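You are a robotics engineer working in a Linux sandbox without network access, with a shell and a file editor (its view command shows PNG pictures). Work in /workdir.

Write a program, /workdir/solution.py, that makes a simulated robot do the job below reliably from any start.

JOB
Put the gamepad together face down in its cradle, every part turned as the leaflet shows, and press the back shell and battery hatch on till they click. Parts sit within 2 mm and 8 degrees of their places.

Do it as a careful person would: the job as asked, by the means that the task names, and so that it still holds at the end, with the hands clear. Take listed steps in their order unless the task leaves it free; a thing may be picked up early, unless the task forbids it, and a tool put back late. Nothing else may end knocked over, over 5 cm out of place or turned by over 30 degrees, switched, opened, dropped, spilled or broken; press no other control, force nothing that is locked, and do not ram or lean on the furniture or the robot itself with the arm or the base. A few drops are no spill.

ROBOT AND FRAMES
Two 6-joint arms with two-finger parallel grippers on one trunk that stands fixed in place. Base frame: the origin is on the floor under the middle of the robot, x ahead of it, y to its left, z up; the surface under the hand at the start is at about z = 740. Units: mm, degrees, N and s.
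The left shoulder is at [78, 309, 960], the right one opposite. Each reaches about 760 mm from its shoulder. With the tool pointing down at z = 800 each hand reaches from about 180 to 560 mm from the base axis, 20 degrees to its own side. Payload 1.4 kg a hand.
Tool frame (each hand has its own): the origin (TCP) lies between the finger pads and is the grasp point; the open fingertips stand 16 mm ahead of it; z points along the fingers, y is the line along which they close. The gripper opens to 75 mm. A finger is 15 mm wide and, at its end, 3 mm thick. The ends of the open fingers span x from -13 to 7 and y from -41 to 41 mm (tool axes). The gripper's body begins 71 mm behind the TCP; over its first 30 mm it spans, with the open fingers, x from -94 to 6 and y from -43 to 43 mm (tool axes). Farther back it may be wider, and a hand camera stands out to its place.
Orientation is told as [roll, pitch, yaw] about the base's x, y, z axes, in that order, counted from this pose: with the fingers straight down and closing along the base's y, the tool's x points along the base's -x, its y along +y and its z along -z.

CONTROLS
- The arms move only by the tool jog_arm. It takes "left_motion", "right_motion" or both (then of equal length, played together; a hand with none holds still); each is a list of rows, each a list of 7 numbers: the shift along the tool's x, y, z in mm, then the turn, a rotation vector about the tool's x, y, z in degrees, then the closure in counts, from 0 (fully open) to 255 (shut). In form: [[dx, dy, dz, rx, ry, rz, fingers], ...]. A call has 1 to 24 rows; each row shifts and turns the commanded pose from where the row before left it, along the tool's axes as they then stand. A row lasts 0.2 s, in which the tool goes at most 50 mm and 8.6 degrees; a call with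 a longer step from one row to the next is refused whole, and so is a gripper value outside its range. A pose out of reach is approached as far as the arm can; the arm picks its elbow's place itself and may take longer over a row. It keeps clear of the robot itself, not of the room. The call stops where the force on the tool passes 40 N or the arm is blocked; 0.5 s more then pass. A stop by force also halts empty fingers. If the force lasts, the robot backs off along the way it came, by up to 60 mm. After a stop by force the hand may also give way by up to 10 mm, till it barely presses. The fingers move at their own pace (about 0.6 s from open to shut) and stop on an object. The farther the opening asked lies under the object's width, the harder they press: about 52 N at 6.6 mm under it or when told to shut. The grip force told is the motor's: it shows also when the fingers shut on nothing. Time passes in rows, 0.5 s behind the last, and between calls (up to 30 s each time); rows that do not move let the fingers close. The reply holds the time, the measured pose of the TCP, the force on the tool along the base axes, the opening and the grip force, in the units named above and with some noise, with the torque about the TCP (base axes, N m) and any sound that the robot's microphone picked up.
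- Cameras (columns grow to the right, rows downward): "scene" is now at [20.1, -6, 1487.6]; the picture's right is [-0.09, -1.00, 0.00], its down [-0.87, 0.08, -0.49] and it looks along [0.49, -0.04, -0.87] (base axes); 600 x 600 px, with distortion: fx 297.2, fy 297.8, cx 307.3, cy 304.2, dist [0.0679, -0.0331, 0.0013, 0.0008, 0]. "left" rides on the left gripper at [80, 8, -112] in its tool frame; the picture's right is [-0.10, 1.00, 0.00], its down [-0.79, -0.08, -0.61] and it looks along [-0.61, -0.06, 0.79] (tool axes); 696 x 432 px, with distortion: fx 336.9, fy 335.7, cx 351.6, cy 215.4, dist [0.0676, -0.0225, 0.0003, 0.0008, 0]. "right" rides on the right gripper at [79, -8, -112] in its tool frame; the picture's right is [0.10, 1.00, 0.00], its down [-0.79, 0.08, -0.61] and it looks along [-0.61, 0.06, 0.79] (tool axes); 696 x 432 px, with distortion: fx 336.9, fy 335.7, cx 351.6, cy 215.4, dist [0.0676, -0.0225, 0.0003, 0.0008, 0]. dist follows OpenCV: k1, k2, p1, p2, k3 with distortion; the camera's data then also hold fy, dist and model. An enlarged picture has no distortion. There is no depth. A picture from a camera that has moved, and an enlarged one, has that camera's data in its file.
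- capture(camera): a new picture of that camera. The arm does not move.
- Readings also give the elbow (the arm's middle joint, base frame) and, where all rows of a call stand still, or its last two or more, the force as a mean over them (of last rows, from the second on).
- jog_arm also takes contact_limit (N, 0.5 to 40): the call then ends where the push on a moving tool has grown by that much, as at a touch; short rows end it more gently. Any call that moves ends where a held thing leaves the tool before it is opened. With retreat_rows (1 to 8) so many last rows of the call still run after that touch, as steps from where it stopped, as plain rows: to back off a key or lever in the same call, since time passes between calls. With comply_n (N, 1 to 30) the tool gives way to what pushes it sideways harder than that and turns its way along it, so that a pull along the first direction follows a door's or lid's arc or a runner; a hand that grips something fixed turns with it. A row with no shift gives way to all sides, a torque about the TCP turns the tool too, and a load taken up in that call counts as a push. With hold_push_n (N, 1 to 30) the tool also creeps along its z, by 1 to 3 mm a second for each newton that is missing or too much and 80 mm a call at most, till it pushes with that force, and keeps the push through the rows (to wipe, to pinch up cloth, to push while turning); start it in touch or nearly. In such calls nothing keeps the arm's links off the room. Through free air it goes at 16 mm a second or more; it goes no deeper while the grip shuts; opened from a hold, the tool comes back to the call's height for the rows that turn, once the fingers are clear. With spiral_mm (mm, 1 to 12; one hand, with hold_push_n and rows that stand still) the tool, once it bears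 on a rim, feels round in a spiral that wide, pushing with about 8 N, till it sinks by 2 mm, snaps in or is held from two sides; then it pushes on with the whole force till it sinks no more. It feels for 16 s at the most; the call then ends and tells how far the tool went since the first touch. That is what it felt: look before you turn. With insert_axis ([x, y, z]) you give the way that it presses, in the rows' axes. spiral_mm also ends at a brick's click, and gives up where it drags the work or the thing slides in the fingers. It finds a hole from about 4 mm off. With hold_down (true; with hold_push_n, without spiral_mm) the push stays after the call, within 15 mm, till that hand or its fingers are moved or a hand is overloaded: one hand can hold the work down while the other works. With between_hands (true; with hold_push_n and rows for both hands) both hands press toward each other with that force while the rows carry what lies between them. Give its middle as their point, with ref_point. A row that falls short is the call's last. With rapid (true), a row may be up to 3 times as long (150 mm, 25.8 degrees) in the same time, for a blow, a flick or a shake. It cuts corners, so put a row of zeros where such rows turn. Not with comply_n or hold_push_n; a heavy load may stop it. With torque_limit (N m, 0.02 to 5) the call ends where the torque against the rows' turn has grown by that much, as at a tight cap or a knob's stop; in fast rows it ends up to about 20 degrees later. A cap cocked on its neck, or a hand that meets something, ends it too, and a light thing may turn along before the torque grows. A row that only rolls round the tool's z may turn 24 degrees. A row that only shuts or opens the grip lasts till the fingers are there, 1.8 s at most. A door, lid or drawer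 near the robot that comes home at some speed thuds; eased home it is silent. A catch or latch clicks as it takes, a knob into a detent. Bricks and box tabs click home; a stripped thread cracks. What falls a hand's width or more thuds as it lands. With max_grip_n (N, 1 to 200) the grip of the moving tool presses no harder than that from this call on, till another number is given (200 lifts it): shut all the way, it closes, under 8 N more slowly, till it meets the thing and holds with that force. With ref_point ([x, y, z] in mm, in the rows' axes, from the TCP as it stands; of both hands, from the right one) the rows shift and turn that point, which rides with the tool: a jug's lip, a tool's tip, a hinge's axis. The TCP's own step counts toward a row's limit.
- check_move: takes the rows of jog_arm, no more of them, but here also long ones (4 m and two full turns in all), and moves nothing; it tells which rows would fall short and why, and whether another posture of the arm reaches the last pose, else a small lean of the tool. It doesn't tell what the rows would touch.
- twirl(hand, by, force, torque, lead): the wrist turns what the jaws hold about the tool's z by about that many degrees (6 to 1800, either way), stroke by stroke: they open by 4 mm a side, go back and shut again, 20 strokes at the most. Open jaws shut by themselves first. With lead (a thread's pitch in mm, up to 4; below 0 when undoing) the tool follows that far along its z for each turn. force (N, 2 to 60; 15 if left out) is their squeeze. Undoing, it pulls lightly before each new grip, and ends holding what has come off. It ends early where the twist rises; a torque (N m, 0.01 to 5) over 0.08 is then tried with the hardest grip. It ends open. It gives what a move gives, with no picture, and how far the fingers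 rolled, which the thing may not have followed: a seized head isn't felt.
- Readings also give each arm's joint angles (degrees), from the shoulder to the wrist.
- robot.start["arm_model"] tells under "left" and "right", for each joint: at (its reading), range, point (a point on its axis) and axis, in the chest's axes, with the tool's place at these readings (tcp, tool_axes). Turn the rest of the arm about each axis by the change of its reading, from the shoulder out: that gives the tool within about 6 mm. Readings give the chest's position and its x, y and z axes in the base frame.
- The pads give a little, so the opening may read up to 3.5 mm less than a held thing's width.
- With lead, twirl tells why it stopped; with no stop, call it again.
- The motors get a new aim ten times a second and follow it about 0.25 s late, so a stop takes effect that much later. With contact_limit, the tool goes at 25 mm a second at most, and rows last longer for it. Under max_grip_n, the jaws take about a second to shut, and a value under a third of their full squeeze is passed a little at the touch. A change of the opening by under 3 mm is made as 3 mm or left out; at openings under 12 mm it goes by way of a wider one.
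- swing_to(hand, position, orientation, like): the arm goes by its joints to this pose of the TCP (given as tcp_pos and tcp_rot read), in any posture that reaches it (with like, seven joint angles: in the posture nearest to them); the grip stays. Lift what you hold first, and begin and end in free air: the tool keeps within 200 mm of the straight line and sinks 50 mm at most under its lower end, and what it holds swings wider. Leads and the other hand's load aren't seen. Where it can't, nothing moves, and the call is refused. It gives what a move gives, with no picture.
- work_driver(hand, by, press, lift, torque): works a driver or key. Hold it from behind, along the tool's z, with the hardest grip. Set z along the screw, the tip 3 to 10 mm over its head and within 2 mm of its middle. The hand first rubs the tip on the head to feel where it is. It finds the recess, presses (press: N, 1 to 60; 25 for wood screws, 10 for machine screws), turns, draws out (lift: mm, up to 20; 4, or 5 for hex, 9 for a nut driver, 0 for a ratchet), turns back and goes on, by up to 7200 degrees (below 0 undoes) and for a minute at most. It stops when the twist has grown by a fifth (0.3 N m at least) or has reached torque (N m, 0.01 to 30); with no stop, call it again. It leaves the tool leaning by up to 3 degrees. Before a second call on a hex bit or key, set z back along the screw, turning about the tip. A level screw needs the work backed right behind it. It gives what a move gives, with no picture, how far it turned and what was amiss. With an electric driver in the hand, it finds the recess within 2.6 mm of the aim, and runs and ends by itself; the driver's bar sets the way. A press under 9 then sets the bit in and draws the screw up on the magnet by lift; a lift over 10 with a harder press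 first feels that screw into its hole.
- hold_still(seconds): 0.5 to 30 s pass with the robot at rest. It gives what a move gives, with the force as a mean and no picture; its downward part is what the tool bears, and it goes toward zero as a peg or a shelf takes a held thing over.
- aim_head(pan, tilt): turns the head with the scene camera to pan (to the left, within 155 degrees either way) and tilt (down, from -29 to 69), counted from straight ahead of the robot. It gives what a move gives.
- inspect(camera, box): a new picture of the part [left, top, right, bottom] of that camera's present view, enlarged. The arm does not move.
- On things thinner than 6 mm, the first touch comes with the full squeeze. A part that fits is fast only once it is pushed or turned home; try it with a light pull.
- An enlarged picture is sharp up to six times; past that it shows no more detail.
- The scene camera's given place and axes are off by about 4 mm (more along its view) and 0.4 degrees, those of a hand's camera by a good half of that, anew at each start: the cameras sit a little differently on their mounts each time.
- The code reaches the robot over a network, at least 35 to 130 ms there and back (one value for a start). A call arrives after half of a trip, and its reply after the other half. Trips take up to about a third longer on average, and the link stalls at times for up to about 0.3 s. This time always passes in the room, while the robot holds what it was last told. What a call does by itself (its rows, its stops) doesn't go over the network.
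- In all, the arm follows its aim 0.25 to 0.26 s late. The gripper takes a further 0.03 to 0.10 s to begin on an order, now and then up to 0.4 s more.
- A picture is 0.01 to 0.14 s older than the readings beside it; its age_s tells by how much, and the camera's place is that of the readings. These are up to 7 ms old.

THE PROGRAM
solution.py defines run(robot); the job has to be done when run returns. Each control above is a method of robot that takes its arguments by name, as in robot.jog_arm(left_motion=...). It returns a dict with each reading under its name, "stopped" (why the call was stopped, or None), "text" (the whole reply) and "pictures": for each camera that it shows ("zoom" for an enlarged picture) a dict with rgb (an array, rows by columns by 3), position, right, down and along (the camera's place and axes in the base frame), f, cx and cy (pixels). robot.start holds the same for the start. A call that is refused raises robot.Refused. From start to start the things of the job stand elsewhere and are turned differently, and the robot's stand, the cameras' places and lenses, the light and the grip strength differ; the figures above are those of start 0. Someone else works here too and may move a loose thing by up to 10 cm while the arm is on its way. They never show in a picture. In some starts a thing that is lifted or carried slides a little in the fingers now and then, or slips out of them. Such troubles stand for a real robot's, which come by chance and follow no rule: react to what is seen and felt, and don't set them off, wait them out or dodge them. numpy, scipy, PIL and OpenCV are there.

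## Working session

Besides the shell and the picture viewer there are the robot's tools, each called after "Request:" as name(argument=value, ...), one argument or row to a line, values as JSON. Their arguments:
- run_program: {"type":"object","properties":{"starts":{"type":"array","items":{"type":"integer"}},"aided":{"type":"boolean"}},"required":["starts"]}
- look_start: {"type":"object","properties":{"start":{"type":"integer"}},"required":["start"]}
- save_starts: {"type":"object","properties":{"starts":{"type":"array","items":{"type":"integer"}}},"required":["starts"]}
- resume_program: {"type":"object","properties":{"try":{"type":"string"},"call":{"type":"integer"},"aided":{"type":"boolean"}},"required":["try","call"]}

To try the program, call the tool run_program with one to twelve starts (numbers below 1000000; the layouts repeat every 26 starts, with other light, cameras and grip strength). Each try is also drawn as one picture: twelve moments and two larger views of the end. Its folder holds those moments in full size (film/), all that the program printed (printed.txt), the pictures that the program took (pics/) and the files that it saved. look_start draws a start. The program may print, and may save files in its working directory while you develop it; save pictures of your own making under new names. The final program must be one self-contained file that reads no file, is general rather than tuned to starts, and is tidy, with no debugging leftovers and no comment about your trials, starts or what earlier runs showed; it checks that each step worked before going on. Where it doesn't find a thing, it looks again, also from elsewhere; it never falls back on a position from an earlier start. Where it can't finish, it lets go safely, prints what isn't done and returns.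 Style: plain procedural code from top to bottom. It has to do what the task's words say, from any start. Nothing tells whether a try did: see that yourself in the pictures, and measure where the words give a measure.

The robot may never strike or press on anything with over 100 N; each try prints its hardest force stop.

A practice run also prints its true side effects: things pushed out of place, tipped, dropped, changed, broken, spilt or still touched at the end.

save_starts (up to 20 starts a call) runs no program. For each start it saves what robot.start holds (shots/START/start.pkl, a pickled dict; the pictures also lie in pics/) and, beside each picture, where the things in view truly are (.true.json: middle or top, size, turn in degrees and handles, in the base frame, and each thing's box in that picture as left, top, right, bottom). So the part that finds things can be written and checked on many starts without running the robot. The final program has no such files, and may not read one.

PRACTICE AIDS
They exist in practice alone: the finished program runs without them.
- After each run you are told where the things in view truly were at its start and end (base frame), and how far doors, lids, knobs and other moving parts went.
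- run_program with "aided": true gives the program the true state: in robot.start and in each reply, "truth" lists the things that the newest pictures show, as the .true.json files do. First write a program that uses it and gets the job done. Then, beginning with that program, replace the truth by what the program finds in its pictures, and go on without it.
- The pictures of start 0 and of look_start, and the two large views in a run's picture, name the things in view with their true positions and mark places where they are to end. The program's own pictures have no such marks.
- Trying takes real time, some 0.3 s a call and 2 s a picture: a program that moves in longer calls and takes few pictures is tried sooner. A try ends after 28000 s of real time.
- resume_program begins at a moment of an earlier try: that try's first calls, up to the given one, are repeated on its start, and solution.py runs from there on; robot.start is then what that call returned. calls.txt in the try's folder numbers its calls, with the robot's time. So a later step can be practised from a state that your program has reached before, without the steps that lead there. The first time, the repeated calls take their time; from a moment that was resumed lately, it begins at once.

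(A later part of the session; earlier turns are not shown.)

```bash
cd /workdir; cat src/f_vision.py src/g_station.py src/h_map.py
```

```text
# ---------------------------------------------------------------- pictures and fitting

def project(view, points):
    local = (np.atleast_2d(points) - view['pose'][:3, 3]) @ view['pose'][:3, :3]
    return local[:, :2] / np.maximum(local[:, 2:], 1) * view['f'] + view['centre']


def rays(view, pixels):
    x = (np.atleast_2d(pixels) - view['centre']) / view['f']
    return np.c_[x, np.ones(len(x))] @ view['pose'][:3, :3].T


def on_level(view, pixels, z):
    d = rays(view, pixels)
    return view['pose'][:3, 3] + d * (z - view['pose'][2, 3]) / d[:, 2:]


def snap(robot, camera, points, margin=0):
    """An enlarged picture that holds these points with a margin in mm round them."""
    lens = STATION['lens', camera]
    pose = tool_pose(camera) @ mount(camera) if camera in SIDE else STATION['head']
    local = carry(inv(pose), np.atleast_2d(points))
    x = local[:, :2] / np.maximum(local[:, 2:], 20)
    pixels = x * (1 + lens['dist'][0] * np.minimum((x ** 2).sum(1), 1))[:, None] * lens['f'] + [lens['cx'], lens['cy']]
    size = lens['size']
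    span = np.ptp(pixels, axis=0) + 2 * margin * lens['f'] / max(local[:, 2].mean(), 20)
    span = size * np.clip((span / size).max(), 1 / 6, 0.8)
    corner = np.clip((pixels.min(0) + pixels.max(0) - span) / 2, 0, size - span)
    picture = robot.inspect(camera=camera, box=[int(v) for v in np.r_[corner, corner + span]])['pictures']['zoom']
    view = dict(camera=camera, pose=told_camera(picture), f=picture['f'], size=size, blockers=[],
                centre=np.array([picture['cx'], picture['cy']]), rgb=np.asarray(picture['rgb']))
    if camera in SIDE:
        arm = ARMS[camera]
        track(camera, view['pose'] @ inv(arm['mount']))
        view.update(q=arm['q'], pose=tool_pose(camera) @ mount(camera), opening=arm['opening'],
                    blockers=[(gripper(arm['opening']), tool_pose(camera))])
    return view


def smooth(view):
    if 'smooth' not in view:
        view['smooth'] = cv2.GaussianBlur(np.float32(view['rgb']), (0, 0), 0.9)
    return view['smooth']


def sample(image, pixels):
    pixels = np.float32(pixels).reshape(len(pixels), -1, 2)
    return cv2.remap(image, pixels, None, cv2.INTER_LINEAR, borderMode=cv2.BORDER_REPLICATE)


def in_sight(model, T, view, points, others):
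    """Which points of a model show in the picture."""
    pixels = project(view, carry(T, points))
    seen = ((pixels > 3) & (pixels < view['size'] - 4)).all(1)
    eye = view['pose'][:3, 3]
    for body, pose, shrink in [(model, T, 0.12)] + [(body, pose, -0.5) for body, pose in view['blockers'] + list(others)]:
        toward, aside = T[:3, 3] - eye, pose[:3, 3] - eye
        if seen.any() and norm(np.cross(toward / norm(toward), aside)) < 1.3 * (model['radius'] + body['radius']):
            back = inv(pose)
            seen[seen] = ~hidden(body, carry(back @ T, points[seen]), carry(back, eye), shrink)
    return seen


def edge_points(model, T, view, others=(), gap=6, most=500):
    """Points along the model's visible edges, and the edges' directions, in the model's frame."""
    eye, edges = carry(inv(T), view['pose'][:3, 3]), model['edges']
    sight = eye - edges[:, :3]
    first, second = (sight * edges[:, 6:9]).sum(1) > 0, (sight * edges[:, 9:12]).sum(1) > 0
    edges = edges[(first != second) | (first & (edges[:, 12] > 0.7 * (view['f'] > 5 * norm(eye))))]
    a, b = project(view, carry(T, edges[:, :3])), project(view, carry(T, edges[:, 3:6]))
    inside = (np.maximum(a, b) > 0).all(1) & (np.minimum(a, b) < view['size']).all(1)
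    edges, lengths = edges[inside], np.minimum(norm(a - b)[inside], 2000)
    ends = np.cumsum(lengths)
    gap = max(gap, lengths.sum() / most / 2)
    marks = np.arange(gap / 2, lengths.sum(), gap)
    k = np.searchsorted(ends, marks)
    edges, along = edges[k], edges[k, 3:6] - edges[k, :3]
    points = edges[:, 3:6] - along * ((ends[k] - marks) / lengths[k])[:, None]
    seen = in_sight(model, T, view, points, others)
    for i in np.nonzero(seen & (edges[:, 13] > 0))[0]:
        mouth = points[i] + (eye - points[i]) * edges[i, 13] / (eye[2] - points[i, 2])
        seen[i] = any(cv2.pointPolygonTest(hole, (mouth[0], mouth[1]), True) > 0.3 for hole in model['holes'])
    return points[seen], (along / norm(along)[:, None])[seen]


def edge_normals(view, points, directions):
    pixels = project(view, points)
    along = project(view, points + 0.1 * directions) - pixels
    return pixels, along[:, ::-1] * [1, -1] / (norm(along)[:, None] + 1e-9)


def find_edges(view, pixels, normals, reach):
    """Where the picture has edges across each point's normal, and how clear they are (0 to 1)."""
    steps = np.arange(-reach - 1, reach + 2)[None, :, None] * normals[:, None]
    profile = sum(sample(smooth(view), (pixels + k * normals[:, ::-1] * [1, -1])[:, None] + steps) for k in (-2, 0, 2)) / 3
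    slope = norm(profile[:, 2:] - profile[:, :-2]) / 2
    a, b, c = slope[:, :-2], slope[:, 1:-1], slope[:, 2:]
    peak = (b > a) & (b >= c)
    contrast = np.maximum(b - 0.4 * np.median(slope) - 0.2, 0) / (profile[:, 2:-2].mean(2) + 25)
    places = np.arange(1 - reach, reach) + peak * 0.5 * (a - c) / np.minimum(a - 2 * b + c, -1e-6)
    return places, peak * contrast / (contrast + 0.035)


def belief(*spreads, axes=np.eye(3), pivot=(0, 0, 0)):
    """Information matrix from the standard deviations along three axes and of the turns about them."""
    root = np.kron(np.eye(2), axes) / spreads
    root[3:, :3] = np.radians(np.cross(pivot, root[:3, :3].T)).T
    return root @ root.T


def fit(model, T, views, prior, others=(), reaches=(10, 5, 2.5), expected=None, gap=6):
    """Refine a pose on the pictures' edges. Gives the pose, the share of the model's edges that the
    pictures bear out, and the information matrix."""
    expected = T if expected is None else expected
    for reach in reaches:
        found = []
        for view in views:
            points, directions = edge_points(model, T, view, others, gap)
            if len(points) > 5:
                pixels, normals = edge_normals(view, carry(T, points), directions @ T[:3, :3].T)
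                found.append((view, points, pixels, normals, *find_edges(view, pixels, normals, int(reach) + 4)))
        if not found:
            return expected, 0, prior
        for step in (2, 2.5, 3.2, 4):
            information, pull, support = prior.copy(), -prior @ offset(T, expected), []
            for view, points, pixels, normals, places, clarity in found:
                world = carry(T, points)
                now, R = project(view, world), view['pose'][:3, :3]
                depth = (world - view['pose'][:3, 3]) @ R[:, 2]
                slope = np.c_[normals * view['f'], -((now - view['centre']) * normals).sum(1)] @ R.T / depth[:, None]
                J = np.c_[slope, np.radians(np.cross(world - T[:3, 3], slope))]
                grain = np.hypot(0.8, 0.08 * view['f'] / depth.mean())
                spread = max(reach / step, grain)
                misses = places - ((now - pixels) * normals).sum(1)[:, None]
                weights = clarity * np.exp(-0.5 * (misses / spread) ** 2)
                best = np.arange(len(points)), weights.argmax(1)
                weight = weights[best] / (2 * spread ** 2 + (0.5 * view['f'] / depth) ** 2)
                information += J.T @ (J * weight[:, None])
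                pull += J.T @ (weight * misses[best])
                support.append((clarity * np.exp(-0.5 * (misses / (1.6 * grain)) ** 2)).max(1))
            T = shifted(T, np.linalg.solve(information, pull))
    return T, np.concatenate(support).mean(), information


def edge_map(view, scale):
    """Edge direction (as a doubled angle) and clarity for each pixel of a reduced picture."""
    if ('edges', scale) not in view:
        image = cv2.resize(np.log(smooth(view) + 25), None, fx=1 / scale, fy=1 / scale, interpolation=cv2.INTER_AREA)
        gx, gy = cv2.Sobel(image, -1, 1, 0) / 8, cv2.Sobel(image, -1, 0, 1) / 8
        xx, yy, xy = (gx * gx).sum(2), (gy * gy).sum(2), (gx * gy).sum(2)
        size = np.sqrt(xx + yy) + 1e-6
        view['edges', scale] = np.dstack([xx - yy, 2 * xy]) / (size * (size + 0.08))[..., None]
    return view['edges', scale]


def slide(model, T, view, reach, others=(), scale=2):
    """Shift a pose across the picture, by up to `reach` mm, to where its edges match best."""
    points, directions = edge_points(model, T, view, others, gap=2 * scale, most=120)
    if len(points) < 6:
        return T, 0
    eye = view['pose'][:3, 3]
    r = int(reach * view['f'] / norm(T[:3, 3] - eye) / scale) + 1
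    field = cv2.copyMakeBorder(edge_map(view, scale), *[r + 2] * 4, cv2.BORDER_CONSTANT)
    pixels, normals = edge_normals(view, carry(T, points), directions @ T[:3, :3].T)
    doubled = np.c_[normals[:, 0] ** 2 - normals[:, 1] ** 2, 2 * normals[:, 0] * normals[:, 1]].astype(np.float32)
    corners = np.round((pixels + 0.5) / scale - 0.5).astype(int) + 2
    votes = sum(field[v:v + 2 * r + 1, u:u + 2 * r + 1] @ d for (u, v), d in zip(corners, doubled)) / len(points)
    v, u = np.unravel_index(votes.argmax(), votes.shape)
    middle = pixels.mean(0)
    a, b = rays(view, [middle, middle + scale * np.array([u - r, v - r])])
    R = rotation(np.degrees(np.cross(a, b)) / norm(a) / norm(b))
    return frame(R, eye - R @ eye) @ T, votes[v, u]


# ---------------------------------------------------------------- work station and calibration

TABLE, MAT, PLATE = 740, 750, 759
STATION = {}
PARKED = {hand: inverse(hand, tool([250, 35 + 405 * side, 1000], 10 * side, 10)) for hand, side in SIDE.items()}


def easing(rows):
    """Shares of a way that begins and ends slowly, without its two ends."""
    share = np.linspace(0, 1, int(rows) + 4)[1:-1, None]
    return share ** 2 * (3 - 2 * share)


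def swing(robot, hand, goal):
    """Go straight to joint angles, high over the table."""
    q = ARMS[hand]['q']
    follow(robot, hand, list(q + (goal - q) * easing(abs(goal - q).max() / 5.2)) + [goal], learn=True)


def start_cameras(robot):
    STATION['head'] = told_camera(robot.start['pictures']['scene'])
    for camera, picture in robot.start['pictures'].items():
        STATION['lens', camera] = dict(picture, rgb=None, size=np.array(picture['rgb'].shape[1::-1]))


def find_shell(robot):
    """The front shell is the largest pale thing on the green mat."""
    view = snap(robot, 'scene', level(rectangle(450, 0, 500, 1000), MAT))
    r, g, b = np.moveaxis(smooth(view), 2, 0)
    green = cv2.morphologyEx(np.uint8((g > 1.15 * r + 2) & (b > r) & (b < 1.1 * g)), cv2.MORPH_OPEN, np.ones((3, 3)))
    outline = max(cv2.findContours(green, cv2.RETR_EXTERNAL, cv2.CHAIN_APPROX_SIMPLE)[0], key=cv2.contourArea)
    mat = cv2.fillPoly(np.zeros_like(green), [cv2.convexHull(outline)], 1) > 0
    pale = mat & (r > 0.85 * g) & (g > 1.1 * np.median(g[mat]))
    _, _, stats, centres = cv2.connectedComponentsWithStats(np.uint8(pale))
    middle = on_level(view, centres[1 + stats[1:, cv2.CC_STAT_AREA].argmax()], PLATE)[0]
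    overview, view = view, snap(robot, 'scene', middle, 125)
    tries = [slide(SHELL, at(*middle, yaw) @ at(x=14), view, 20) for yaw in range(-20, 21, 4)]
    T = max(tries, key=lambda t: t[1])[0]
    T = at(*on_level(view, project(view, T[:3, 3]), PLATE)[0], rotvec(T[:3, :3])[2])
    prior = belief(5, 5, 0.01, 0.01, 0.01, 3)
    T, _, _ = fit(SHELL_HOLES, T, [view], prior, reaches=(6, 3))
    T, support, _ = fit(SHELL, T, [view], prior, reaches=(2.5, 2))
    STATION['cradle'] = STATION['shell'] = T
    balance(overview)
    map_station()
    return support


def viewpoint(point, yaw, pitch, range_, rise=20):
    """The tool pose from which the hand's camera sees a point `rise` degrees over its axis."""
    T = tool([0, 0, 0], yaw, pitch)
    angle = np.radians(37.6 - rise)
    T[:3, 3] = point - carry(T, [80 - range_ * np.sin(angle), 0, range_ * np.cos(angle) - 112])
    return T


def locate_shell(view, guess, doubt):
    """The empty shell's pose in a picture, from a guess that may be `doubt` mm off."""
    prior = belief(doubt, doubt, doubt, *[doubt / 3] * 3)
    sight = guess[:3, 3] - view['pose'][:3, 3]
    turns = np.arange(-6, 7, 3) if doubt > 6 else [0]
    starts = [slide(SHELL, shifted(guess, np.r_[0, 0, 0, turn * sight / norm(sight)]), view, 3 * doubt) for turn in turns]
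    best = guess, 0, prior
    for T, _ in sorted(starts, key=lambda s: -s[1])[:2]:
        T, _, _ = fit(SHELL_HOLES, T, [view], prior, reaches=(10, 6, 3))
        best = max(best, fit(SHELL, T, [view], prior, reaches=(4, 2.5)), key=lambda f: f[1])
    return best


def solve_correction(hand, sightings):
    """The arm's correction that best explains where its camera saw the shell."""
    arm = ARMS[hand]

    def misfit(correction):
        camera = shifted(arm['mount'], correction[MOUNT])
        errors = [weight @ offset(corrected(hand, q, correction) @ camera @ seen, STATION['cradle'])
                  for q, seen, weight in sightings]
        return np.r_[np.ravel(errors), (correction - arm['usual']) / arm['spread']]

    result = least_squares(misfit, arm['correction'], loss='soft_l1', f_scale=2, x_scale=arm['spread'], max_nfev=20)
    arm['correction'] = result.x
    return result.fun[:6 * len(sightings)].reshape(-1, 6)


def measure_mount(robot, hand):
    """Learn how the camera sits on the hand from a picture of the fingers."""
    arm = ARMS[hand]
    set_fingers(robot, hand, 45, rows=3)
    view = snap(robot, hand, carry(tool_pose(hand), [0, 0, 0]), 22)
    set_fingers(robot, hand, 75)
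    view.update(pose=arm['mount'], blockers=[])
    model, prior = gripper(view['opening']), belief(2.5, 2.5, 2.5, 0.2, 0.2, 0.2)
    T, _ = slide(model, np.eye(4), view, 8)
    T, support, _ = fit(model, at(*T[:3, 3]), [view], prior, reaches=(14, 8, 4, 2.5), expected=np.eye(4))
    note('mount', hand, view=view, support=support, T=T)
    if support > 0.35:
        arm['usual'][MOUNT] = offset(inv(T) @ arm['mount'], arm['mount'])
        arm['spread'][MOUNT] = 0.3, 0.15, 0.3, 0.1, 0.1, 0.1
        arm['correction'][MOUNT] = arm['usual'][MOUNT]


def sighting(view, T, information):
    spread = inv(information) + inv(belief(0.4, 0.4, 0.4, 0.1, 0.1, 0.1))
    return view['q'], inv(view['pose']) @ T, np.linalg.cholesky(inv(spread)).T


def calibrate(robot, hand):
    """Look at the shell from several sides to learn how the arm's readings are off."""
    arm, views, sightings = ARMS[hand], [], []
    arm['usual'], arm['spread'] = np.zeros(21), CORRECTION_SPREAD.copy()
    middle = carry(STATION['cradle'], [-15, 0, 0])
    bearing = np.degrees(np.arctan2(middle[1] - 300 * SIDE[hand], middle[0] - 60))
    for yaw, pitch, roll, range_ in ((0, 10, 0, 260), (45, 0, 0, 240), (80, 15, 0, 220), (30, 25, -20, 230),
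                                     (0, 35, 0, 250), (-30, 25, 20, 230), (-80, 15, 0, 220), (-45, 0, 0, 240),
                                     (0, 20, 0, 220)):
        for ease in np.linspace(0, 1, 11):
            T = viewpoint(middle, bearing + yaw * (1 - ease), pitch + (30 - pitch) * ease, range_, 15)
            pivot = at(*middle, bearing + yaw * (1 - ease))
            T = pivot @ frame(spin(0, roll)) @ inv(pivot) @ T
            if leeway(joints_for(hand, T)) > 6:
                break
        else:
            continue
        swing(robot, hand, exact_joints(hand, T))
        if arm['spread'][MOUNT][0] > 1:
            measure_mount(robot, hand)
        view = snap(robot, hand, carry(STATION['cradle'], level(OUTLINE, 5)), 25 if len(sightings) < 2 else 5)
        T, support, information = locate_shell(view, STATION['cradle'], (12, 7, 4)[min(len(sightings), 2)])
        note('calibration', hand, view=view, items=[(SHELL, T)], support=support, off=offset(T, STATION['cradle']))
        views.append(view)
        if support > 0.4:
            sightings.append(sighting(view, T, information))
            solve_correction(hand, sightings)
    sightings = []
    for view in views:
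        T = corrected(hand, view['q'], arm['correction'])
        view.update(pose=T @ mount(hand), blockers=[(gripper(view['opening']), T)])
        T, support, information = locate_shell(view, STATION['cradle'], 2)
        note('again', hand, view=view, support=support, off=offset(T, STATION['cradle']))
        if support > 0.45:
            sightings.append(sighting(view, T, information))
    if len(sightings) < 5:
        raise Failure('the shell was not seen well enough to calibrate the arm')
    errors = solve_correction(hand, sightings)
    note('calibrated', hand, correction=arm['correction'], rms=errors.std(0))
    balance(views[0])


# ---------------------------------------------------------------- height map of everything in the way

MAP_X, MAP_Y = np.arange(0, 1000), np.arange(-750, 750)
LOOSE, PLACED, MISTAKEN = [], [], []
CRADLE = shape([prism(OUTLINE, -3, 12)])
TRUNK = shape([prism(rectangle(100, 0, 130, 900), 880, 902)])


def mat_fixtures():
    """The mat with what is built onto it, in the cradle's frame: solid pieces, and the holes in them."""
    pieces = [prism(rectangle(33, 0, 299, 700), -20, -9), prism(rectangle(-38.5, 160, 110, 70, 5), -20, -1)]
    pieces += [prism(rectangle(x, 240, 19, 26, 4), -20, -0.5) for x in (-28.5, -73.5)]
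    pieces += [prism(rectangle(x + i, -150 + j, 3, 7), -20, -5.5)
               for x in (-23.5, 18.5) for i in (-7, 7) for j in (-17, 17)]
    pieces += [prism(circle(x, y, 5, 12), -20, 7)
               for x, y in ((-20, 87.6), (-20, -87.6), (-78, 62), (-78, -62), (-39, 0), (37, 0))]
    plinths = ((76.5, 155, -12, 28, 28), (76.5, 225, 8, 28, 28), (141.5, 195, -8, 18, 30), (126.5, -35, 4, 36, 112))
    pieces += [solid(carry(at(x, y, -10.5, yaw), block((0, 0, 0), (a, b, 17)))) for x, y, yaw, a, b in plinths]
    holes = [circle(x, y, 5.5, 12) for x, y in ((-78.5, 140), (-78.5, 180), (-38.5, 140), (-38.5, 180), (1.5, 180))]
    return pieces, holes + [rectangle(x, 240, 5.5, 12.5) for x in (-28.5, -73.5)]


FIXTURES = shape(mat_fixtures()[0] + [prism(rectangle(0, 0, 62, 150), -8, -0.7)])


def stamp(heights, pieces, T):
    """Raise a map to the top of convex pieces."""
    for piece in pieces:
        corners, planes = carry(T, piece['points'])[:, :2] - [MAP_X[0], MAP_Y[0]], piece['planes'] @ inv(T)
        rows, columns = (slice(max(int(a) - 1, 0), max(int(b) + 2, 0)) for a, b in zip(corners.min(0), corners.max(0)))
        planes = np.float32(planes - [0, 0, 0, 0.4] * norm(planes[:, :2])[:, None])
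        x, y = np.float32(MAP_X[rows, None, None]), np.float32(MAP_Y[columns, None])
        rising = planes[:, 2] > 1e-4
        z = -(x * planes[:, 0] + y * planes[:, 1] + planes[:, 3]) / np.where(rising, planes[:, 2], np.minimum(planes[:, 2], -1e-4))
        top, bottom = z[..., rising].min(-1), z[..., ~rising].max(-1)
        heights[rows, columns] = np.maximum(heights[rows, columns], np.where(top >= bottom, top, 0))


def fill(heights, outline, T, z):
    corners = carry(T, level(outline, 0))[:, 1::-1] - [MAP_Y[0], MAP_X[0]]
    cv2.fillPoly(heights, [np.int32(corners.round())], float(z))


def height_at(heights, points):
    rows = np.clip(points[..., 0] - (MAP_X[0] - 0.5), 0, len(MAP_X) - 1).astype(np.int32)
    columns = np.clip(points[..., 1] - (MAP_Y[0] - 0.5), 0, len(MAP_Y) - 1).astype(np.int32)
    return heights[rows, columns]


def map_station():
    """The map of what does not move: 'floor' is what a part can lie on, 'fixed' adds the rest."""
    cradle, (pieces, holes) = STATION['cradle'], mat_fixtures()
    floor = np.full((len(MAP_X), len(MAP_Y)), TABLE, np.float32)
    stamp(floor, pieces, cradle)
    for hole in holes:
        fill(floor, hole, cradle, MAT)
    fill(floor, OUTLINE, cradle, PLATE)
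    fixed = floor.copy()
    stamp(fixed, SHELL['solids'], cradle)
    cables, cloth, wall = rectangle(290, 520, 400, 315), rectangle(380, -480, 270, 200), rectangle(0, -800, 2000, 400)
    for outline, z in ((cables, 756), (cloth, 810), (wall, 1500)):
        fill(fixed, outline, cradle, z)
    fixed[MAP_X < 170] = 920
    STATION.update(floor=floor, fixed=fixed)


def widened(heights, radius):
    return cv2.dilate(heights, cv2.getStructuringElement(cv2.MORPH_ELLIPSE if radius < 5 else cv2.MORPH_RECT,
                                                         (2 * radius + 1,) * 2))


def obstacle_map(target=None, present=True):
    """All obstacles, with or without a target. The leaflet leans back behind the mat and the target."""
    heights, others = STATION['fixed'].copy(), np.zeros_like(STATION['fixed'])
    for part in PLACED:
        stamp(heights, part['kind']['model']['solids'], STATION['shell'] @ part['pose'])
    for part in LOOSE:
        if present or part is not target:
            stamp(heights if part is target else others, part['kind']['model']['solids'], part['pose'])
    foot = STATION['cradle'][0, 3] + 238
    if target:
        foot = max(foot, carry(target['pose'], target['kind']['skin'])[:, 0].max() + 8)
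    leaflet = np.float32(np.minimum(TABLE + 3 * (MAP_X - foot), 1030))
    return np.maximum(np.maximum(heights, widened(others, 1)), leaflet[:, None])


def lift_needed(heights, tools, points, opening=0):
    """How far each tool pose has to rise for these points of it to be over the map."""
    tools, opening = np.float32(tools).reshape(-1, 4, 4), np.float32(opening).reshape(-1, 1)
    axes = np.concatenate([tools[:, :3, :3], tools[:, :3, 1:2] * opening[..., None] / 2], 2)[..., :points.shape[1]]
    lifts = []
    for k in range(0, len(tools), 1000):
        world = np.float32(points) @ axes[k:k + 1000].transpose(0, 2, 1) + tools[k:k + 1000, None, :3, 3]
        lifts.append((height_at(heights, world) - world[..., 2]).max(1))
    return np.concatenate(lifts) if lifts else np.zeros(0)
```

```bash
cd /workdir; cat src/j_plan.py src/k_move.py src/l_handle.py
```

```text
# ---------------------------------------------------------------- choosing grasps

HOVER, REGRASP = 30, 5
STAGING_AREAS = np.array([(390, 230), (370, 0), (390, -230)])


def clearance_maps(heights):
    return heights, widened(heights, 2), widened(heights, 6)


def gap_for(width, spare):
    return np.clip(width + spare, 13, 75)


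def effort(hand, tools, openings, slack, drop, maps):
    """How unwelcome each tool pose is, and how far it must rise to clear its surroundings. It may rise by
    `slack` along the part, and by `drop` more if the part is let go that much early."""
    size, tools = tools.shape[:-2], tools.reshape(-1, 4, 4)
    openings, slack = (np.broadcast_to(values, size).ravel() for values in (openings, slack))
    costs, lifts = np.full(len(tools), np.inf), np.zeros(len(tools))
    k = np.nonzero(tools[:, 2, 2] < -0.55)[0]
    q = joints_for(hand, tools[k])
    room = np.minimum(leeway(q), leeway(joints_for(hand, raised(tools[k], HOVER + 4))))
    k, strain = k[room > 3], 5 * np.exp(-room[room > 3] / 10) + 0.04 * (70 - q[room > 3, 2]).clip(0)
    lift = lift_needed(maps[2], tools[k], BODY_POINTS, openings[k]) + 3
    k, strain, lift = (values[lift < slack[k] + drop + 2] for values in (k, strain, lift))
    lift = np.maximum(lift_needed(maps[0], tools[k], TIP_POINTS, openings[k]) + 0.6, lift.clip(0))
    crowding = np.clip(lift_needed(maps[1], tools[k], TIP_POINTS, openings[k]) + 0.6 - lift, 0, 5)
    lean, slant = np.degrees(np.arccos(np.clip([-tools[k, 2, 2], -tools[k, 2, :3] @ SIGHT], -1, 1)))
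    excess = lift - slack[k] - drop
    costs[k] = ((lean / 35) ** 2 + (slant / 50) ** 2 + strain + 0.25 * crowding + 0.12 * lift +
                0.2 * (lift - slack[k]).clip(0) + np.where(excess > 2, np.inf, 3 * excess.clip(0)))
    lifts[k] = np.minimum(lift, slack[k] + drop + 0.7)
    return costs.reshape(size), lifts.reshape(size)


def grasp_effort(hand, kind, poses, spare, drop, maps):
    """`effort` for each grasp of a part at a pose, or at each of several."""
    return effort(hand, poses[..., None, :, :] @ kind['grasps'], gap_for(kind['width'], spare), kind['slack'], drop, maps)


def seat_effort(hand, kind, seat, maps):
    """The effort of seating a part that is held with each grasp, turned whichever way is allowed."""
    costs, lifts = grasp_effort(hand, kind, seat, 3.5, kind['drop'], maps)
    best = np.take_along_axis(kind['twins'], costs[kind['twins']].argmin(0)[None], 0)[0]
    return costs[best], lifts[best]


def staging_poses(part, heights):
    """For each way a part can lie, free places on the mat near each arm, between them and near the part."""
    kind = part['kind']
    spots = carry(STATION['cradle'], level(np.mgrid[-104:175:10, -335:340:10].reshape(2, -1).T, MAT - PLATE))
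    uneven = widened(np.uint8(abs(heights - MAT) > 0.5), 3 if kind['model']['radius'] > 30 else 15)
    spots, poses = spots[height_at(uneven, spots) == 0], []
    for R in kind['lies']:
        skin = kind['skin'] @ R.T
        free = spots[height_at(uneven, spots[:, None] + skin[::1 if kind['model']['radius'] > 30 else 8]).max(1) == 0]
        if len(free):
            nearest = {norm(free[:, :2] - area).argmin() for area in [*STAGING_AREAS, part['pose'][:2, 3]]}
            poses += [frame(R, free[k] - [0, 0, skin[:, 2].min()]) for k in nearest]
    if not poses:
        raise Failure('there is no free place on the mat')
    return np.array(poses)


def stopovers(part, seat):
    """Poses in which a part can be put down to be gripped anew, the effort from each of them to its seat,
    and for each hand and grasp the least effort by way of them."""
    kind, maps = part['kind'], clearance_maps(obstacle_map(part, False))
    poses = staging_poses(part, maps[0])
    direct = {hand: seat_effort(hand, kind, seat, maps)[0] for hand in SIDE}
    takes, puts = {}, {}
    for hand in SIDE:
        costs = grasp_effort(hand, kind, poses, 6, 0, maps)[0]
        takes[hand] = functools.reduce(np.minimum, (costs[:, twin] for twin in kind['twins']))
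        turns_ = takes[hand].reshape(len(poses), -1, 72)
        puts[hand] = np.min([np.roll(turns_, k, 2) + 0.4 * abs(k) for k in range(-2, 3)], 0).reshape(len(poses), -1)
    onward = direct
    for _ in range(3):
        rests = REGRASP + np.min([(takes[hand] + kind['cost'] + onward[hand]).min(1) for hand in SIDE], 0)
        detour = {hand: (puts[hand] + rests[:, None]).min(0) for hand in SIDE}
        onward = {hand: np.minimum(direct[hand], detour[hand]) for hand in SIDE}
    return poses, rests, detour


def plan(part, seat):
    """The best way to pick a part up: the hand, the tool's pose, the part's width there, and whether the
    part can then go straight to its seat."""
    kind, options = part['kind'], []
    here, there = clearance_maps(obstacle_map(part)), clearance_maps(obstacle_map(part, False))
    tools, picks = part['pose'] @ kind['grasps'], {}
    for hand in SIDE:
        costs, lifts = grasp_effort(hand, kind, part['pose'], 6, 0, here)
        way = np.nan_to_num(abs(joints_for(hand, tools) - ARMS[hand]['q']).max(1))
        picks[hand] = costs + kind['cost'] + 0.8 * np.tanh(way / 40), lifts
        onward, higher = seat_effort(hand, kind, seat, there)
        options.append((picks[hand][0] + onward, np.maximum(lifts, np.minimum(higher, kind['slack'])), hand, True))
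    if min(option[0].min() for option in options) > REGRASP + 5:
        detour = stopovers(part, seat)[2]
        options += [(picks[hand][0] + detour[hand], picks[hand][1], hand, False) for hand in SIDE]
    costs, lifts, hand, direct = min(options, key=lambda option: option[0].min())
    k = costs.argmin()
    if np.isinf(costs[k]):
        raise Failure(f'no grasp reaches the {part["name"]}')
    note('plan', part['name'], hand, direct, cost=costs[k], pick=picks[hand][0][k], lift=lifts[k], width=kind['width'][k], q=joints_for(hand, tools[k]), lean=np.degrees(np.arcsin(tools[k][2, :2])))
    return hand, raised(tools[k], lifts[k]), kind['width'][k], direct


def best_place(hand, poses, rests, tilts, drop):
    """Of these poses for the held part, the easiest: its effort, the pose, and from how high to let go."""
    arm = ARMS[hand]
    part, held = arm['held'], arm['held']['in_hand']
    tipped = frame(rotation(np.outer(tilts, held[1, :3])))
    poses = poses[:, None, None] @ part['kind']['symmetries'][:, None] @ tipped
    costs, lifts = effort(hand, poses @ inv(held), gap_for(part['width'], 3.5), 0, drop, clearance_maps(obstacle_map()))
    costs += np.reshape(rests, (-1, 1, 1)) + 0.08 * np.abs(tilts)
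    k = np.unravel_index(costs.argmin(), costs.shape)
    return costs[k], poses[k], lifts[k]


# ---------------------------------------------------------------- moving about

def clearance(hand, tools, heights):
    """How far the hand, with what it holds, would have to rise to be over the map."""
    arm, points = ARMS[hand], [BODY_POINTS, TIP_POINTS[::9]]
    if arm['held']:
        points.append(np.insert(carry(arm['held']['in_hand'], arm['held']['kind']['skin'][::3]), 3, 0, axis=1))
    return lift_needed(heights, tools, np.vstack(points), arm['opening'])


def overhead(hand, T, heights):
    """Joint angles from a pose straight up till it is over the map, as far as the arm reaches."""
    lift = max(clearance(hand, T, heights)[0], 0)
    steps = [h for h in (6, *range(16, 200, 16)) if h < lift + 8] if lift else []
    poses = itertools.takewhile(lambda P: leeway(joints_for(hand, P)) > 1, (raised(T, h) for h in steps))
    return [exact_joints(hand, P) for P in poses]


def travel(robot, hand, goal, target=None):
    """Rise clear of everything, cross over and come straight down to a pose."""
    arm, heights = ARMS[hand], widened(obstacle_map(target), 20) + 10
    up = [arm['q']] + overhead(hand, tool_pose(hand), heights)
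    down = overhead(hand, goal, heights)[::-1] + [exact_joints(hand, goal)]
    way = norm(offset(forward(hand, up[-1]), forward(hand, down[0]))[:3])
    across = up[-1] + (down[0] - up[-1]) * easing(max(way / 30, abs(up[-1] - down[0]).max() / 5.2))
    lifts = np.zeros(len(across))
    for _ in range(35):
        poses = [corrected(hand, q, arm['correction']) for q in across - np.outer(lifts, SHOULDER)]
        low = clearance(hand, poses, heights) > 3
        if not low.any():
            break
        lifts += low
    across[:, 1] -= np.minimum(np.maximum.accumulate(lifts), np.maximum.accumulate(lifts[::-1])[::-1])
    follow(robot, hand, up[1:] + list(across) + down, learn=True)


def park(robot, hand):
    """Take a hand up and out to its side, clear of the other hand and of the head camera's view."""
    if abs(PARKED[hand] - ARMS[hand]['q']).max() > 5:
        travel(robot, hand, corrected(hand, PARKED[hand], ARMS[hand]['correction']))


def visit(robot, hand, goal, target=None):
    """Travel with the other hand out of the way."""
    park(robot, 'left' if hand == 'right' else 'right')
    travel(robot, hand, goal, target)


def rise(robot, hand, height):
    T = tool_pose(hand)
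    while height > 0 and leeway(joints_for(hand, raised(T, height))) < 1:
        height -= 3
    glide(robot, hand, [raised(T, height / 6), raised(T, height)], 12)


# ---------------------------------------------------------------- looking at parts with a hand's camera

def surroundings(part=None):
    """The models and poses of everything that may hide a part."""
    bodies = [(FIXTURES, STATION['cradle']), (SHELL, STATION['shell'])]
    bodies += [(other['kind']['model'], STATION['shell'] @ other['pose']) for other in PLACED]
    return bodies + [(other['kind']['model'], other['pose']) for other in LOOSE if other is not part]


def forget(part):
    LOOSE[:] = [other for other in LOOSE if other is not part]


def lookout(part, turn):
    """A hand, and a pose for it that gives its camera a steep view of a part."""
    point, radius = part['pose'][:3, 3], part['kind']['model']['radius']
    heights, options = widened(obstacle_map(part), 15) + 8, []
    for hand, pitch, farther in itertools.product(SIDE, range(-5, 50, 5), (0, 25, 50)):
        bearing = np.degrees(np.arctan2(point[1] - 300 * SIDE[hand], point[0] - 60))
        for share in (1, 0.5, 0):
            T = viewpoint(point, bearing + turn * share, pitch, 180 + 1.2 * radius + farther, 15 + radius / 14)
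            q = joints_for(hand, T)
            if leeway(q) > 8:
                at_work = abs(PARKED[hand] - ARMS[hand]['q']).max() > 5
                cost = pitch + farther / 3 + abs(turn) * (1 - share) - 12 * at_work - SIDE[hand] * point[1] / 15
                options.append((-cost - 3 * max(clearance(hand, T, heights)[0], 0), (hand, T)))
    if not options:
        raise Failure(f'the {part["name"]} is out of reach')
    return ranked(options)[0][1]


def grounded(part, T, view, score):
    """A part's size tells its distance and its tilt only roughly, so set it onto what bears it."""
    kind = part['kind']
    ups = (kind['lies'][:, 2] @ kind['symmetries'][:, :3, :3]).reshape(-1, 3) @ T[:3, :3].T
    tilt = np.degrees(np.cross(ups[ups[:, 2].argmax()], [0, 0, 1]))
    floors = -widened(-STATION['floor'], 2), widened(obstacle_map(part, False), 1)
    if norm(tilt) < 10:
        flats = [lying(kind, rotation(tilt) @ T[:3, :3], view, T[:3, 3], floor) for floor in floors + (None,)]
        flat = min(flats, key=lambda P: abs(P[2, 3] - T[2, 3]))
        flat_score, flat = judge(kind, flat, view, belief(2, 2, 0.1, 0.2, 0.2, 10), surroundings(part), (8, 4, 2.5))
        note('  flat', score=flat_score, free=score, tilt=tilt, dz=flat[2, 3] - T[2, 3])
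        if flat_score > 0.88 * score:
            return flat
    low, high = (lying(kind, T[:3, :3], view, T[:3, 3], floor) for floor in floors)
    return sorted([low, T, high], key=lambda P: P[2, 3])[1]


def examine(robot, hand, part, doubt, any_way_up=True):
    """Find a loose part, up to `doubt` mm from where it is thought to be. Tells whether it is there."""
    kind, point = part['kind'], part['pose'][:3, 3]
    view = snap(robot, hand, point, kind['model']['radius'] + doubt)
    poses = [part['pose']] + [lying(kind, R, view, point) for R in kind['lies'] if any_way_up]
    score, T = recognise(kind, view, poses, doubt, 3, surroundings(part))
    if score > 0.3:
        T = grounded(part, T, view, score)
    note('examine', part['name'], view=view, items=[(kind['model'], T)], score=score, off=offset(T, part['pose']), T=T, up=T[2, :3])
    if score > 0.3:
        part['pose'] = T
    return score > 0.3


def find(robot, name, seat):
    """A loose part of this kind, seen from close by."""
    for _ in range(6):
        parts = [part for part in LOOSE if part['name'] == name]
        if parts:
            part = min(parts, key=lambda p: norm(p['pose'][:3, 3] - seat[:3, 3]) - 1000 * p.get('handled', 0))
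            for turn in (0, 45):
                hand, T = lookout(part, turn)
                visit(robot, hand, T, part)
                if ARMS[hand]['opening'] < 70:
                    set_fingers(robot, hand, 75)
                if examine(robot, hand, part, 14):
                    return part
            MISTAKEN.append((name, part['pose'][:3, 3]))
        survey(robot, {step for step, _ in STEPS[len(PLACED):]})
    raise Failure(f'no {name} was found')


def cross_turn(view, T, others):
    """By how much the direction pad's cross is turned from a pose that fits its disc."""
    prior = belief(0.1, 0.1, 0.1, 0.2, 0.2, 3, axes=T[:3, :3])
    fits = [fit(CROSS, T @ at(yaw=yaw), [view], prior, others, (6, 3), gap=3) for yaw in range(-42, 48, 6)]
    P, support, _ = max(fits, key=lambda f: f[1])
    note('  cross', view=view, items=[(CROSS, P)], supports=np.array([f[1] for f in fits]), turn=rotvec((inv(T) @ P)[:3, :3])[2])
    return at(yaw=rotvec((inv(T) @ P)[:3, :3])[2] if support > 0.3 else 0)


def locate_held(view, hand, others=()):
    """Measure how the held part sits in the fingers. What the picture cannot tell is taken from how it was
    gripped, unless it has clearly slid."""
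    part, T = ARMS[hand]['held'], tool_pose(hand)
    kind, last = part['kind'], T @ part['in_hand']
    factor = reduction(kind['model'], pixels_per_mm(view, last[:3, 3]))
    small, pinch, reaches = reduced(view, factor), at(*carry(T, PINCH)), (2 * factor + 1, factor + 2, 2.5)
    firm, loose = (belief(*spreads, axes=T[:3, :3], pivot=pinch[:3, 3] - last[:3, 3])
                   for spreads in ((0.8, 0.4, 0.5, 0.8, 2, 0.8), (2, 0.6, 2, 1.5, 8, 1.5)))
    starts = [last, slide(kind['model'], last, small, 1.5, others)[0]]
    score, P = ranked(judge(kind, P, view, firm, others, reaches, T @ part['gripped']) for P in starts)[0]
    turned = [pinch @ frame(rotation(angle * T[:3, 1])) @ inv(pinch) @ last for angle in (0, -10, 10, -22, 22)]
    results = ranked(judge(kind, slide(kind['model'], Q, small, 8, others)[0], small, loose, others) for Q in turned)
    free_score, Q = ranked(judge(kind, Q, view, loose, others, reaches) for _, Q in results[:2])[0]
    note('held', view=view, items=[(kind['model'], P)], score=score, off=offset(inv(T) @ P, part['gripped']), free=free_score, slid=offset(inv(T) @ Q, part['gripped']))
    if free_score > 1.2 * score + 0.03:
        score, P, part['gripped'] = free_score, Q, inv(T) @ Q
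        note('SLID')
    if score < 0.15 or ARMS[hand]['opening'] < part['width'] - 5:
        raise Failure(f'the {part["name"]} is not in the fingers')
    turn = cross_turn(view, P, others) if part['name'] == 'direction pad' else at()
    part.update(in_hand=inv(T) @ P @ turn, gripped=part['gripped'] @ turn)


def locate_base(view, doubt, others):
    """Refine the pose of the front shell, on the back shell once that is on."""
    model, local, hiding = SHELL, at(), [(part['kind']['model'], STATION['shell'] @ part['pose']) for part in PLACED]
    for k, part in enumerate(PLACED):
        if part['name'] == 'back shell':
            model, local, hiding = part['kind']['model'], part['pose'], hiding[k + 1:]
    expected = shifted(STATION['cradle'], offset(STATION['shell'], STATION['cradle']) * [1, 1, 0, 0, 0, 1]) @ local
    prior, others = belief(doubt, doubt, 0.2, 0.2, 0.2, 0.3), hiding + others
    scale = pixels_per_mm(view, expected[:3, 3])
    starts = [expected, slide(model, expected, view, 2 + 2 * doubt, others, max(1, round(scale / 3)))[0]]
    fits = [fit(model, T, [view], prior, others, (max(0.8 * scale, 4), 4, 2.5), expected) for T in starts]
    T, support, _ = max(fits, key=lambda f: f[1])
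    note('base', view=view, items=[(model, T)], support=support, off=offset(T, expected), total=offset(T @ inv(local), STATION['cradle']))
    if support > 0.25:
        STATION['shell'] = T @ inv(local)


# ---------------------------------------------------------------- picking and placing

def held_pose(hand):
    return tool_pose(hand) @ ARMS[hand]['held']['in_hand']


def pick(robot, part, seat):
    """Grip a part and lift it. Gives the hand, and whether the grasp suits the seat."""
    kind = part['kind']
    for look in range(4):
        hand, grasp, width, direct = plan(part, seat)
        change = offset(raised(grasp, HOVER), tool_pose(hand))
        if look and norm(change[:3]) < 10 and norm(change[3:]) < 17:
            break
        visit(robot, hand, raised(grasp, HOVER), part)
        set_fingers(robot, hand, 75)
        if not examine(robot, hand, part, 7, False):
            raise Failure(f'the {part["name"]} is not where it was')
    else:
        raise Failure(f'no grasp of the {part["name"]} was settled on')
    arm, weights = ARMS[hand], np.array([0.4, 0.4, 0.4, 0.05, 0.05, 0.05])
    set_fingers(robot, hand, gap_for(width, 6))
    glide(robot, hand, [raised(grasp, 20), raised(grasp, 14)], 6, learn=True)
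    line_up(robot, hand, raised(grasp, 14), PINCH, weights / 2, 2)
    glide(robot, hand, [on_arc(hand, grasp, 2.5)], 4, learn=True)
    for _ in range(3):
        angle = line_up(robot, hand, grasp, PINCH, weights, 2)
        if angle < 0.08:
            break
        dip(robot, hand, angle)
    view = snap(robot, hand, part['pose'][:3, 3], kind['model']['radius'] + 5)
    note('before closing', view=view, items=[(kind['model'], part['pose'])], off=offset(tool_pose(hand), grasp))
    nominal, actual = inv(grasp) @ part['pose'], inv(tool_pose(hand)) @ part['pose']
    gripped = shifted(nominal, offset(actual, nominal) * [1, 0, 1, 0, 1, 0])
    set_fingers(robot, hand, 0, max_grip_n=kind['force'])
    note('closed', arm['opening'], width, force=arm['reply'][hand + '_grip_force'])
    part.update(in_hand=gripped, gripped=gripped, width=width, handled=1)
    if not width - 4.5 < arm['opening'] < width + 2.5:
        let_go(robot, hand, part)
        raise Failure(f'the fingers did not close on the {part["name"]}')
    forget(part)
    arm['held'] = part
    rise(robot, hand, HOVER)
    check_held(robot, hand)
    return hand, direct


def check_held(robot, hand):
    radius = ARMS[hand]['held']['kind']['model']['radius']
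    locate_held(snap(robot, hand, held_pose(hand)[:3, 3], radius + 8), hand)


def let_go(robot, hand, part):
    """Open the fingers just enough, and take them straight up."""
    arm = ARMS[hand]
    if arm['held']:
        part['pose'], arm['held'] = held_pose(hand), None
        LOOSE.append(part)
    set_fingers(robot, hand, gap_for(max(part['width'], arm['opening']), 3.5), rows=2)
    rise(robot, hand, HOVER)
    set_fingers(robot, hand, 75)


def sink(robot, hand, level_of, lift):
    """Lower the held part straight down till it is `lift` over a pose, or will go no further."""
    for _ in range(3):
        way = held_pose(hand)[2, 3] - level_of[2, 3] - lift
        note('  sink', way)
        if way < 0.7:
            return
        glide(robot, hand, [raised(tool_pose(hand), -min(way, 12))], 2.5)


def put_down(robot, hand, seat):
    """Lay the held part on the mat so that it can be gripped better."""
    part = ARMS[hand]['held']
    poses, rests, _ = stopovers(part, seat)
    cost, pose, lift = best_place(hand, poses, rests.clip(0, 100), (-10, -5, 0, 5, 10), 3)
    if np.isinf(cost):
        raise Failure(f'there is no place to put the {part["name"]} down')
    lift = max(lift, MAT + 0.3 - carry(pose, part['kind']['skin'])[:, 2].min())
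    note('put down', cost=cost, pose=pose, lift=lift)
    visit(robot, hand, raised(pose, lift + 12) @ inv(part['in_hand']))
    check_held(robot, hand)
    sink(robot, hand, pose, lift)
    let_go(robot, hand, part)


def observe(robot, hand, seat, doubt):
    """Measure the held part and the shell in one picture."""
    model, T = ARMS[hand]['held']['kind']['model'], held_pose(hand)
    view = snap(robot, hand, [T[:3, 3], (STATION['shell'] @ seat)[:3, 3]], max(model['radius'] + 6, 22))
    locate_base(view, doubt, [(model, T)])
    locate_held(view, hand, surroundings()[1:])
    note('observed', offset(held_pose(hand), STATION['shell'] @ seat))


def insert(robot, hand, seat):
    """Lower the held part into its place, given in the shell's frame, and let it go."""
    part = ARMS[hand]['held']
    kind, entry = part['kind'], part['kind']['entry']
    cost, pose, lift = best_place(hand, (STATION['shell'] @ seat)[None], 0, (0,), kind['drop'] + 2)
    note('insert', part['name'], cost=cost, lift=lift, q=joints_for(hand, pose @ inv(part['in_hand'])))
    if np.isinf(cost):
        return False
    seat, lever = inv(STATION['shell']) @ pose, np.radians(kind['lever'])
    weights = np.array([1, 1, 1, 0.1 + lever / 3, 0.1 + lever / 3, 0.02 + lever])
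    tip = inv(seat)[:3, :3] @ [0, 0, kind['skin'][:, 2].min()]

    def goal(height):
        return at(*aside, height) @ STATION['shell'] @ seat @ inv(part['in_hand'])

    aside = 0, 0
    visit(robot, hand, goal(entry + 12))
    observe(robot, hand, seat, 2)
    for aside in ((0, 0), (0, 0), (1.2, 0), (-1.2, 0), (0, 1.2), (0, -1.2)):
        glide(robot, hand, [goal(entry + 8), on_arc(hand, goal(entry), 4.5)], 4, learn=True)
        for _ in range(2):
            observe(robot, hand, seat, 0.7)
            angle = line_up(robot, hand, goal(entry), carry(part['in_hand'], tip), weights)
        dip(robot, hand, angle + 0.2)
        note('dipped', offset(held_pose(hand), STATION['shell'] @ seat))
        sink(robot, hand, STATION['shell'] @ seat, lift)
        observe(robot, hand, seat, 0.7)
        if (held_pose(hand) - STATION['shell'] @ seat)[2, 3] < max(lift + 1.5, entry - 3):
            let_go(robot, hand, part)
            return True
        note('BLOCKED')
        rise(robot, hand, 10)
    return False


def check_seat(robot, hand, part, seat):
    """Whether a part that was let go lies in its place."""
    kind = part['kind']
    view = snap(robot, hand, (STATION['shell'] @ seat)[:3, 3], max(kind['model']['radius'] + 8, 22))
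    locate_base(view, 1, [(kind['model'], STATION['shell'] @ seat)])
    place = min(STATION['shell'] @ seat @ kind['symmetries'], key=lambda P: norm(offset(P, part['pose'])[3:]))
    score, T = recognise(kind, view, [place, raised(place, 4)], 6, 1, surroundings(part))
    home_score, P = judge(kind, place, view, belief(1, 1, 0.1, 0.5, 0.5, 3), surroundings(part), (10, 5, 2.5))
    note('SEAT', part['name'], view=view, items=[(kind['model'], P)], score=home_score, off=offset(P, place), free=score, free_off=offset(T, place))
    part['pose'] = T
    return home_score > max(0.75 * score, 0.2) and norm(offset(P, place)[:3]) < 1.6


def fit_part(robot, name, seat):
    for _ in range(5):
        STATION['shell'] = STATION['cradle']
        part = find(robot, name, STATION['shell'] @ seat)
        hand, direct = pick(robot, part, STATION['shell'] @ seat)
        if direct and insert(robot, hand, seat):
            if check_seat(robot, hand, part, seat):
                forget(part)
                PLACED.append(dict(part, pose=seat))
                return
            note('NOT SEATED')
        else:
            put_down(robot, hand, STATION['shell'] @ seat)
    raise Failure(f'the {name} could not be fitted')
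```

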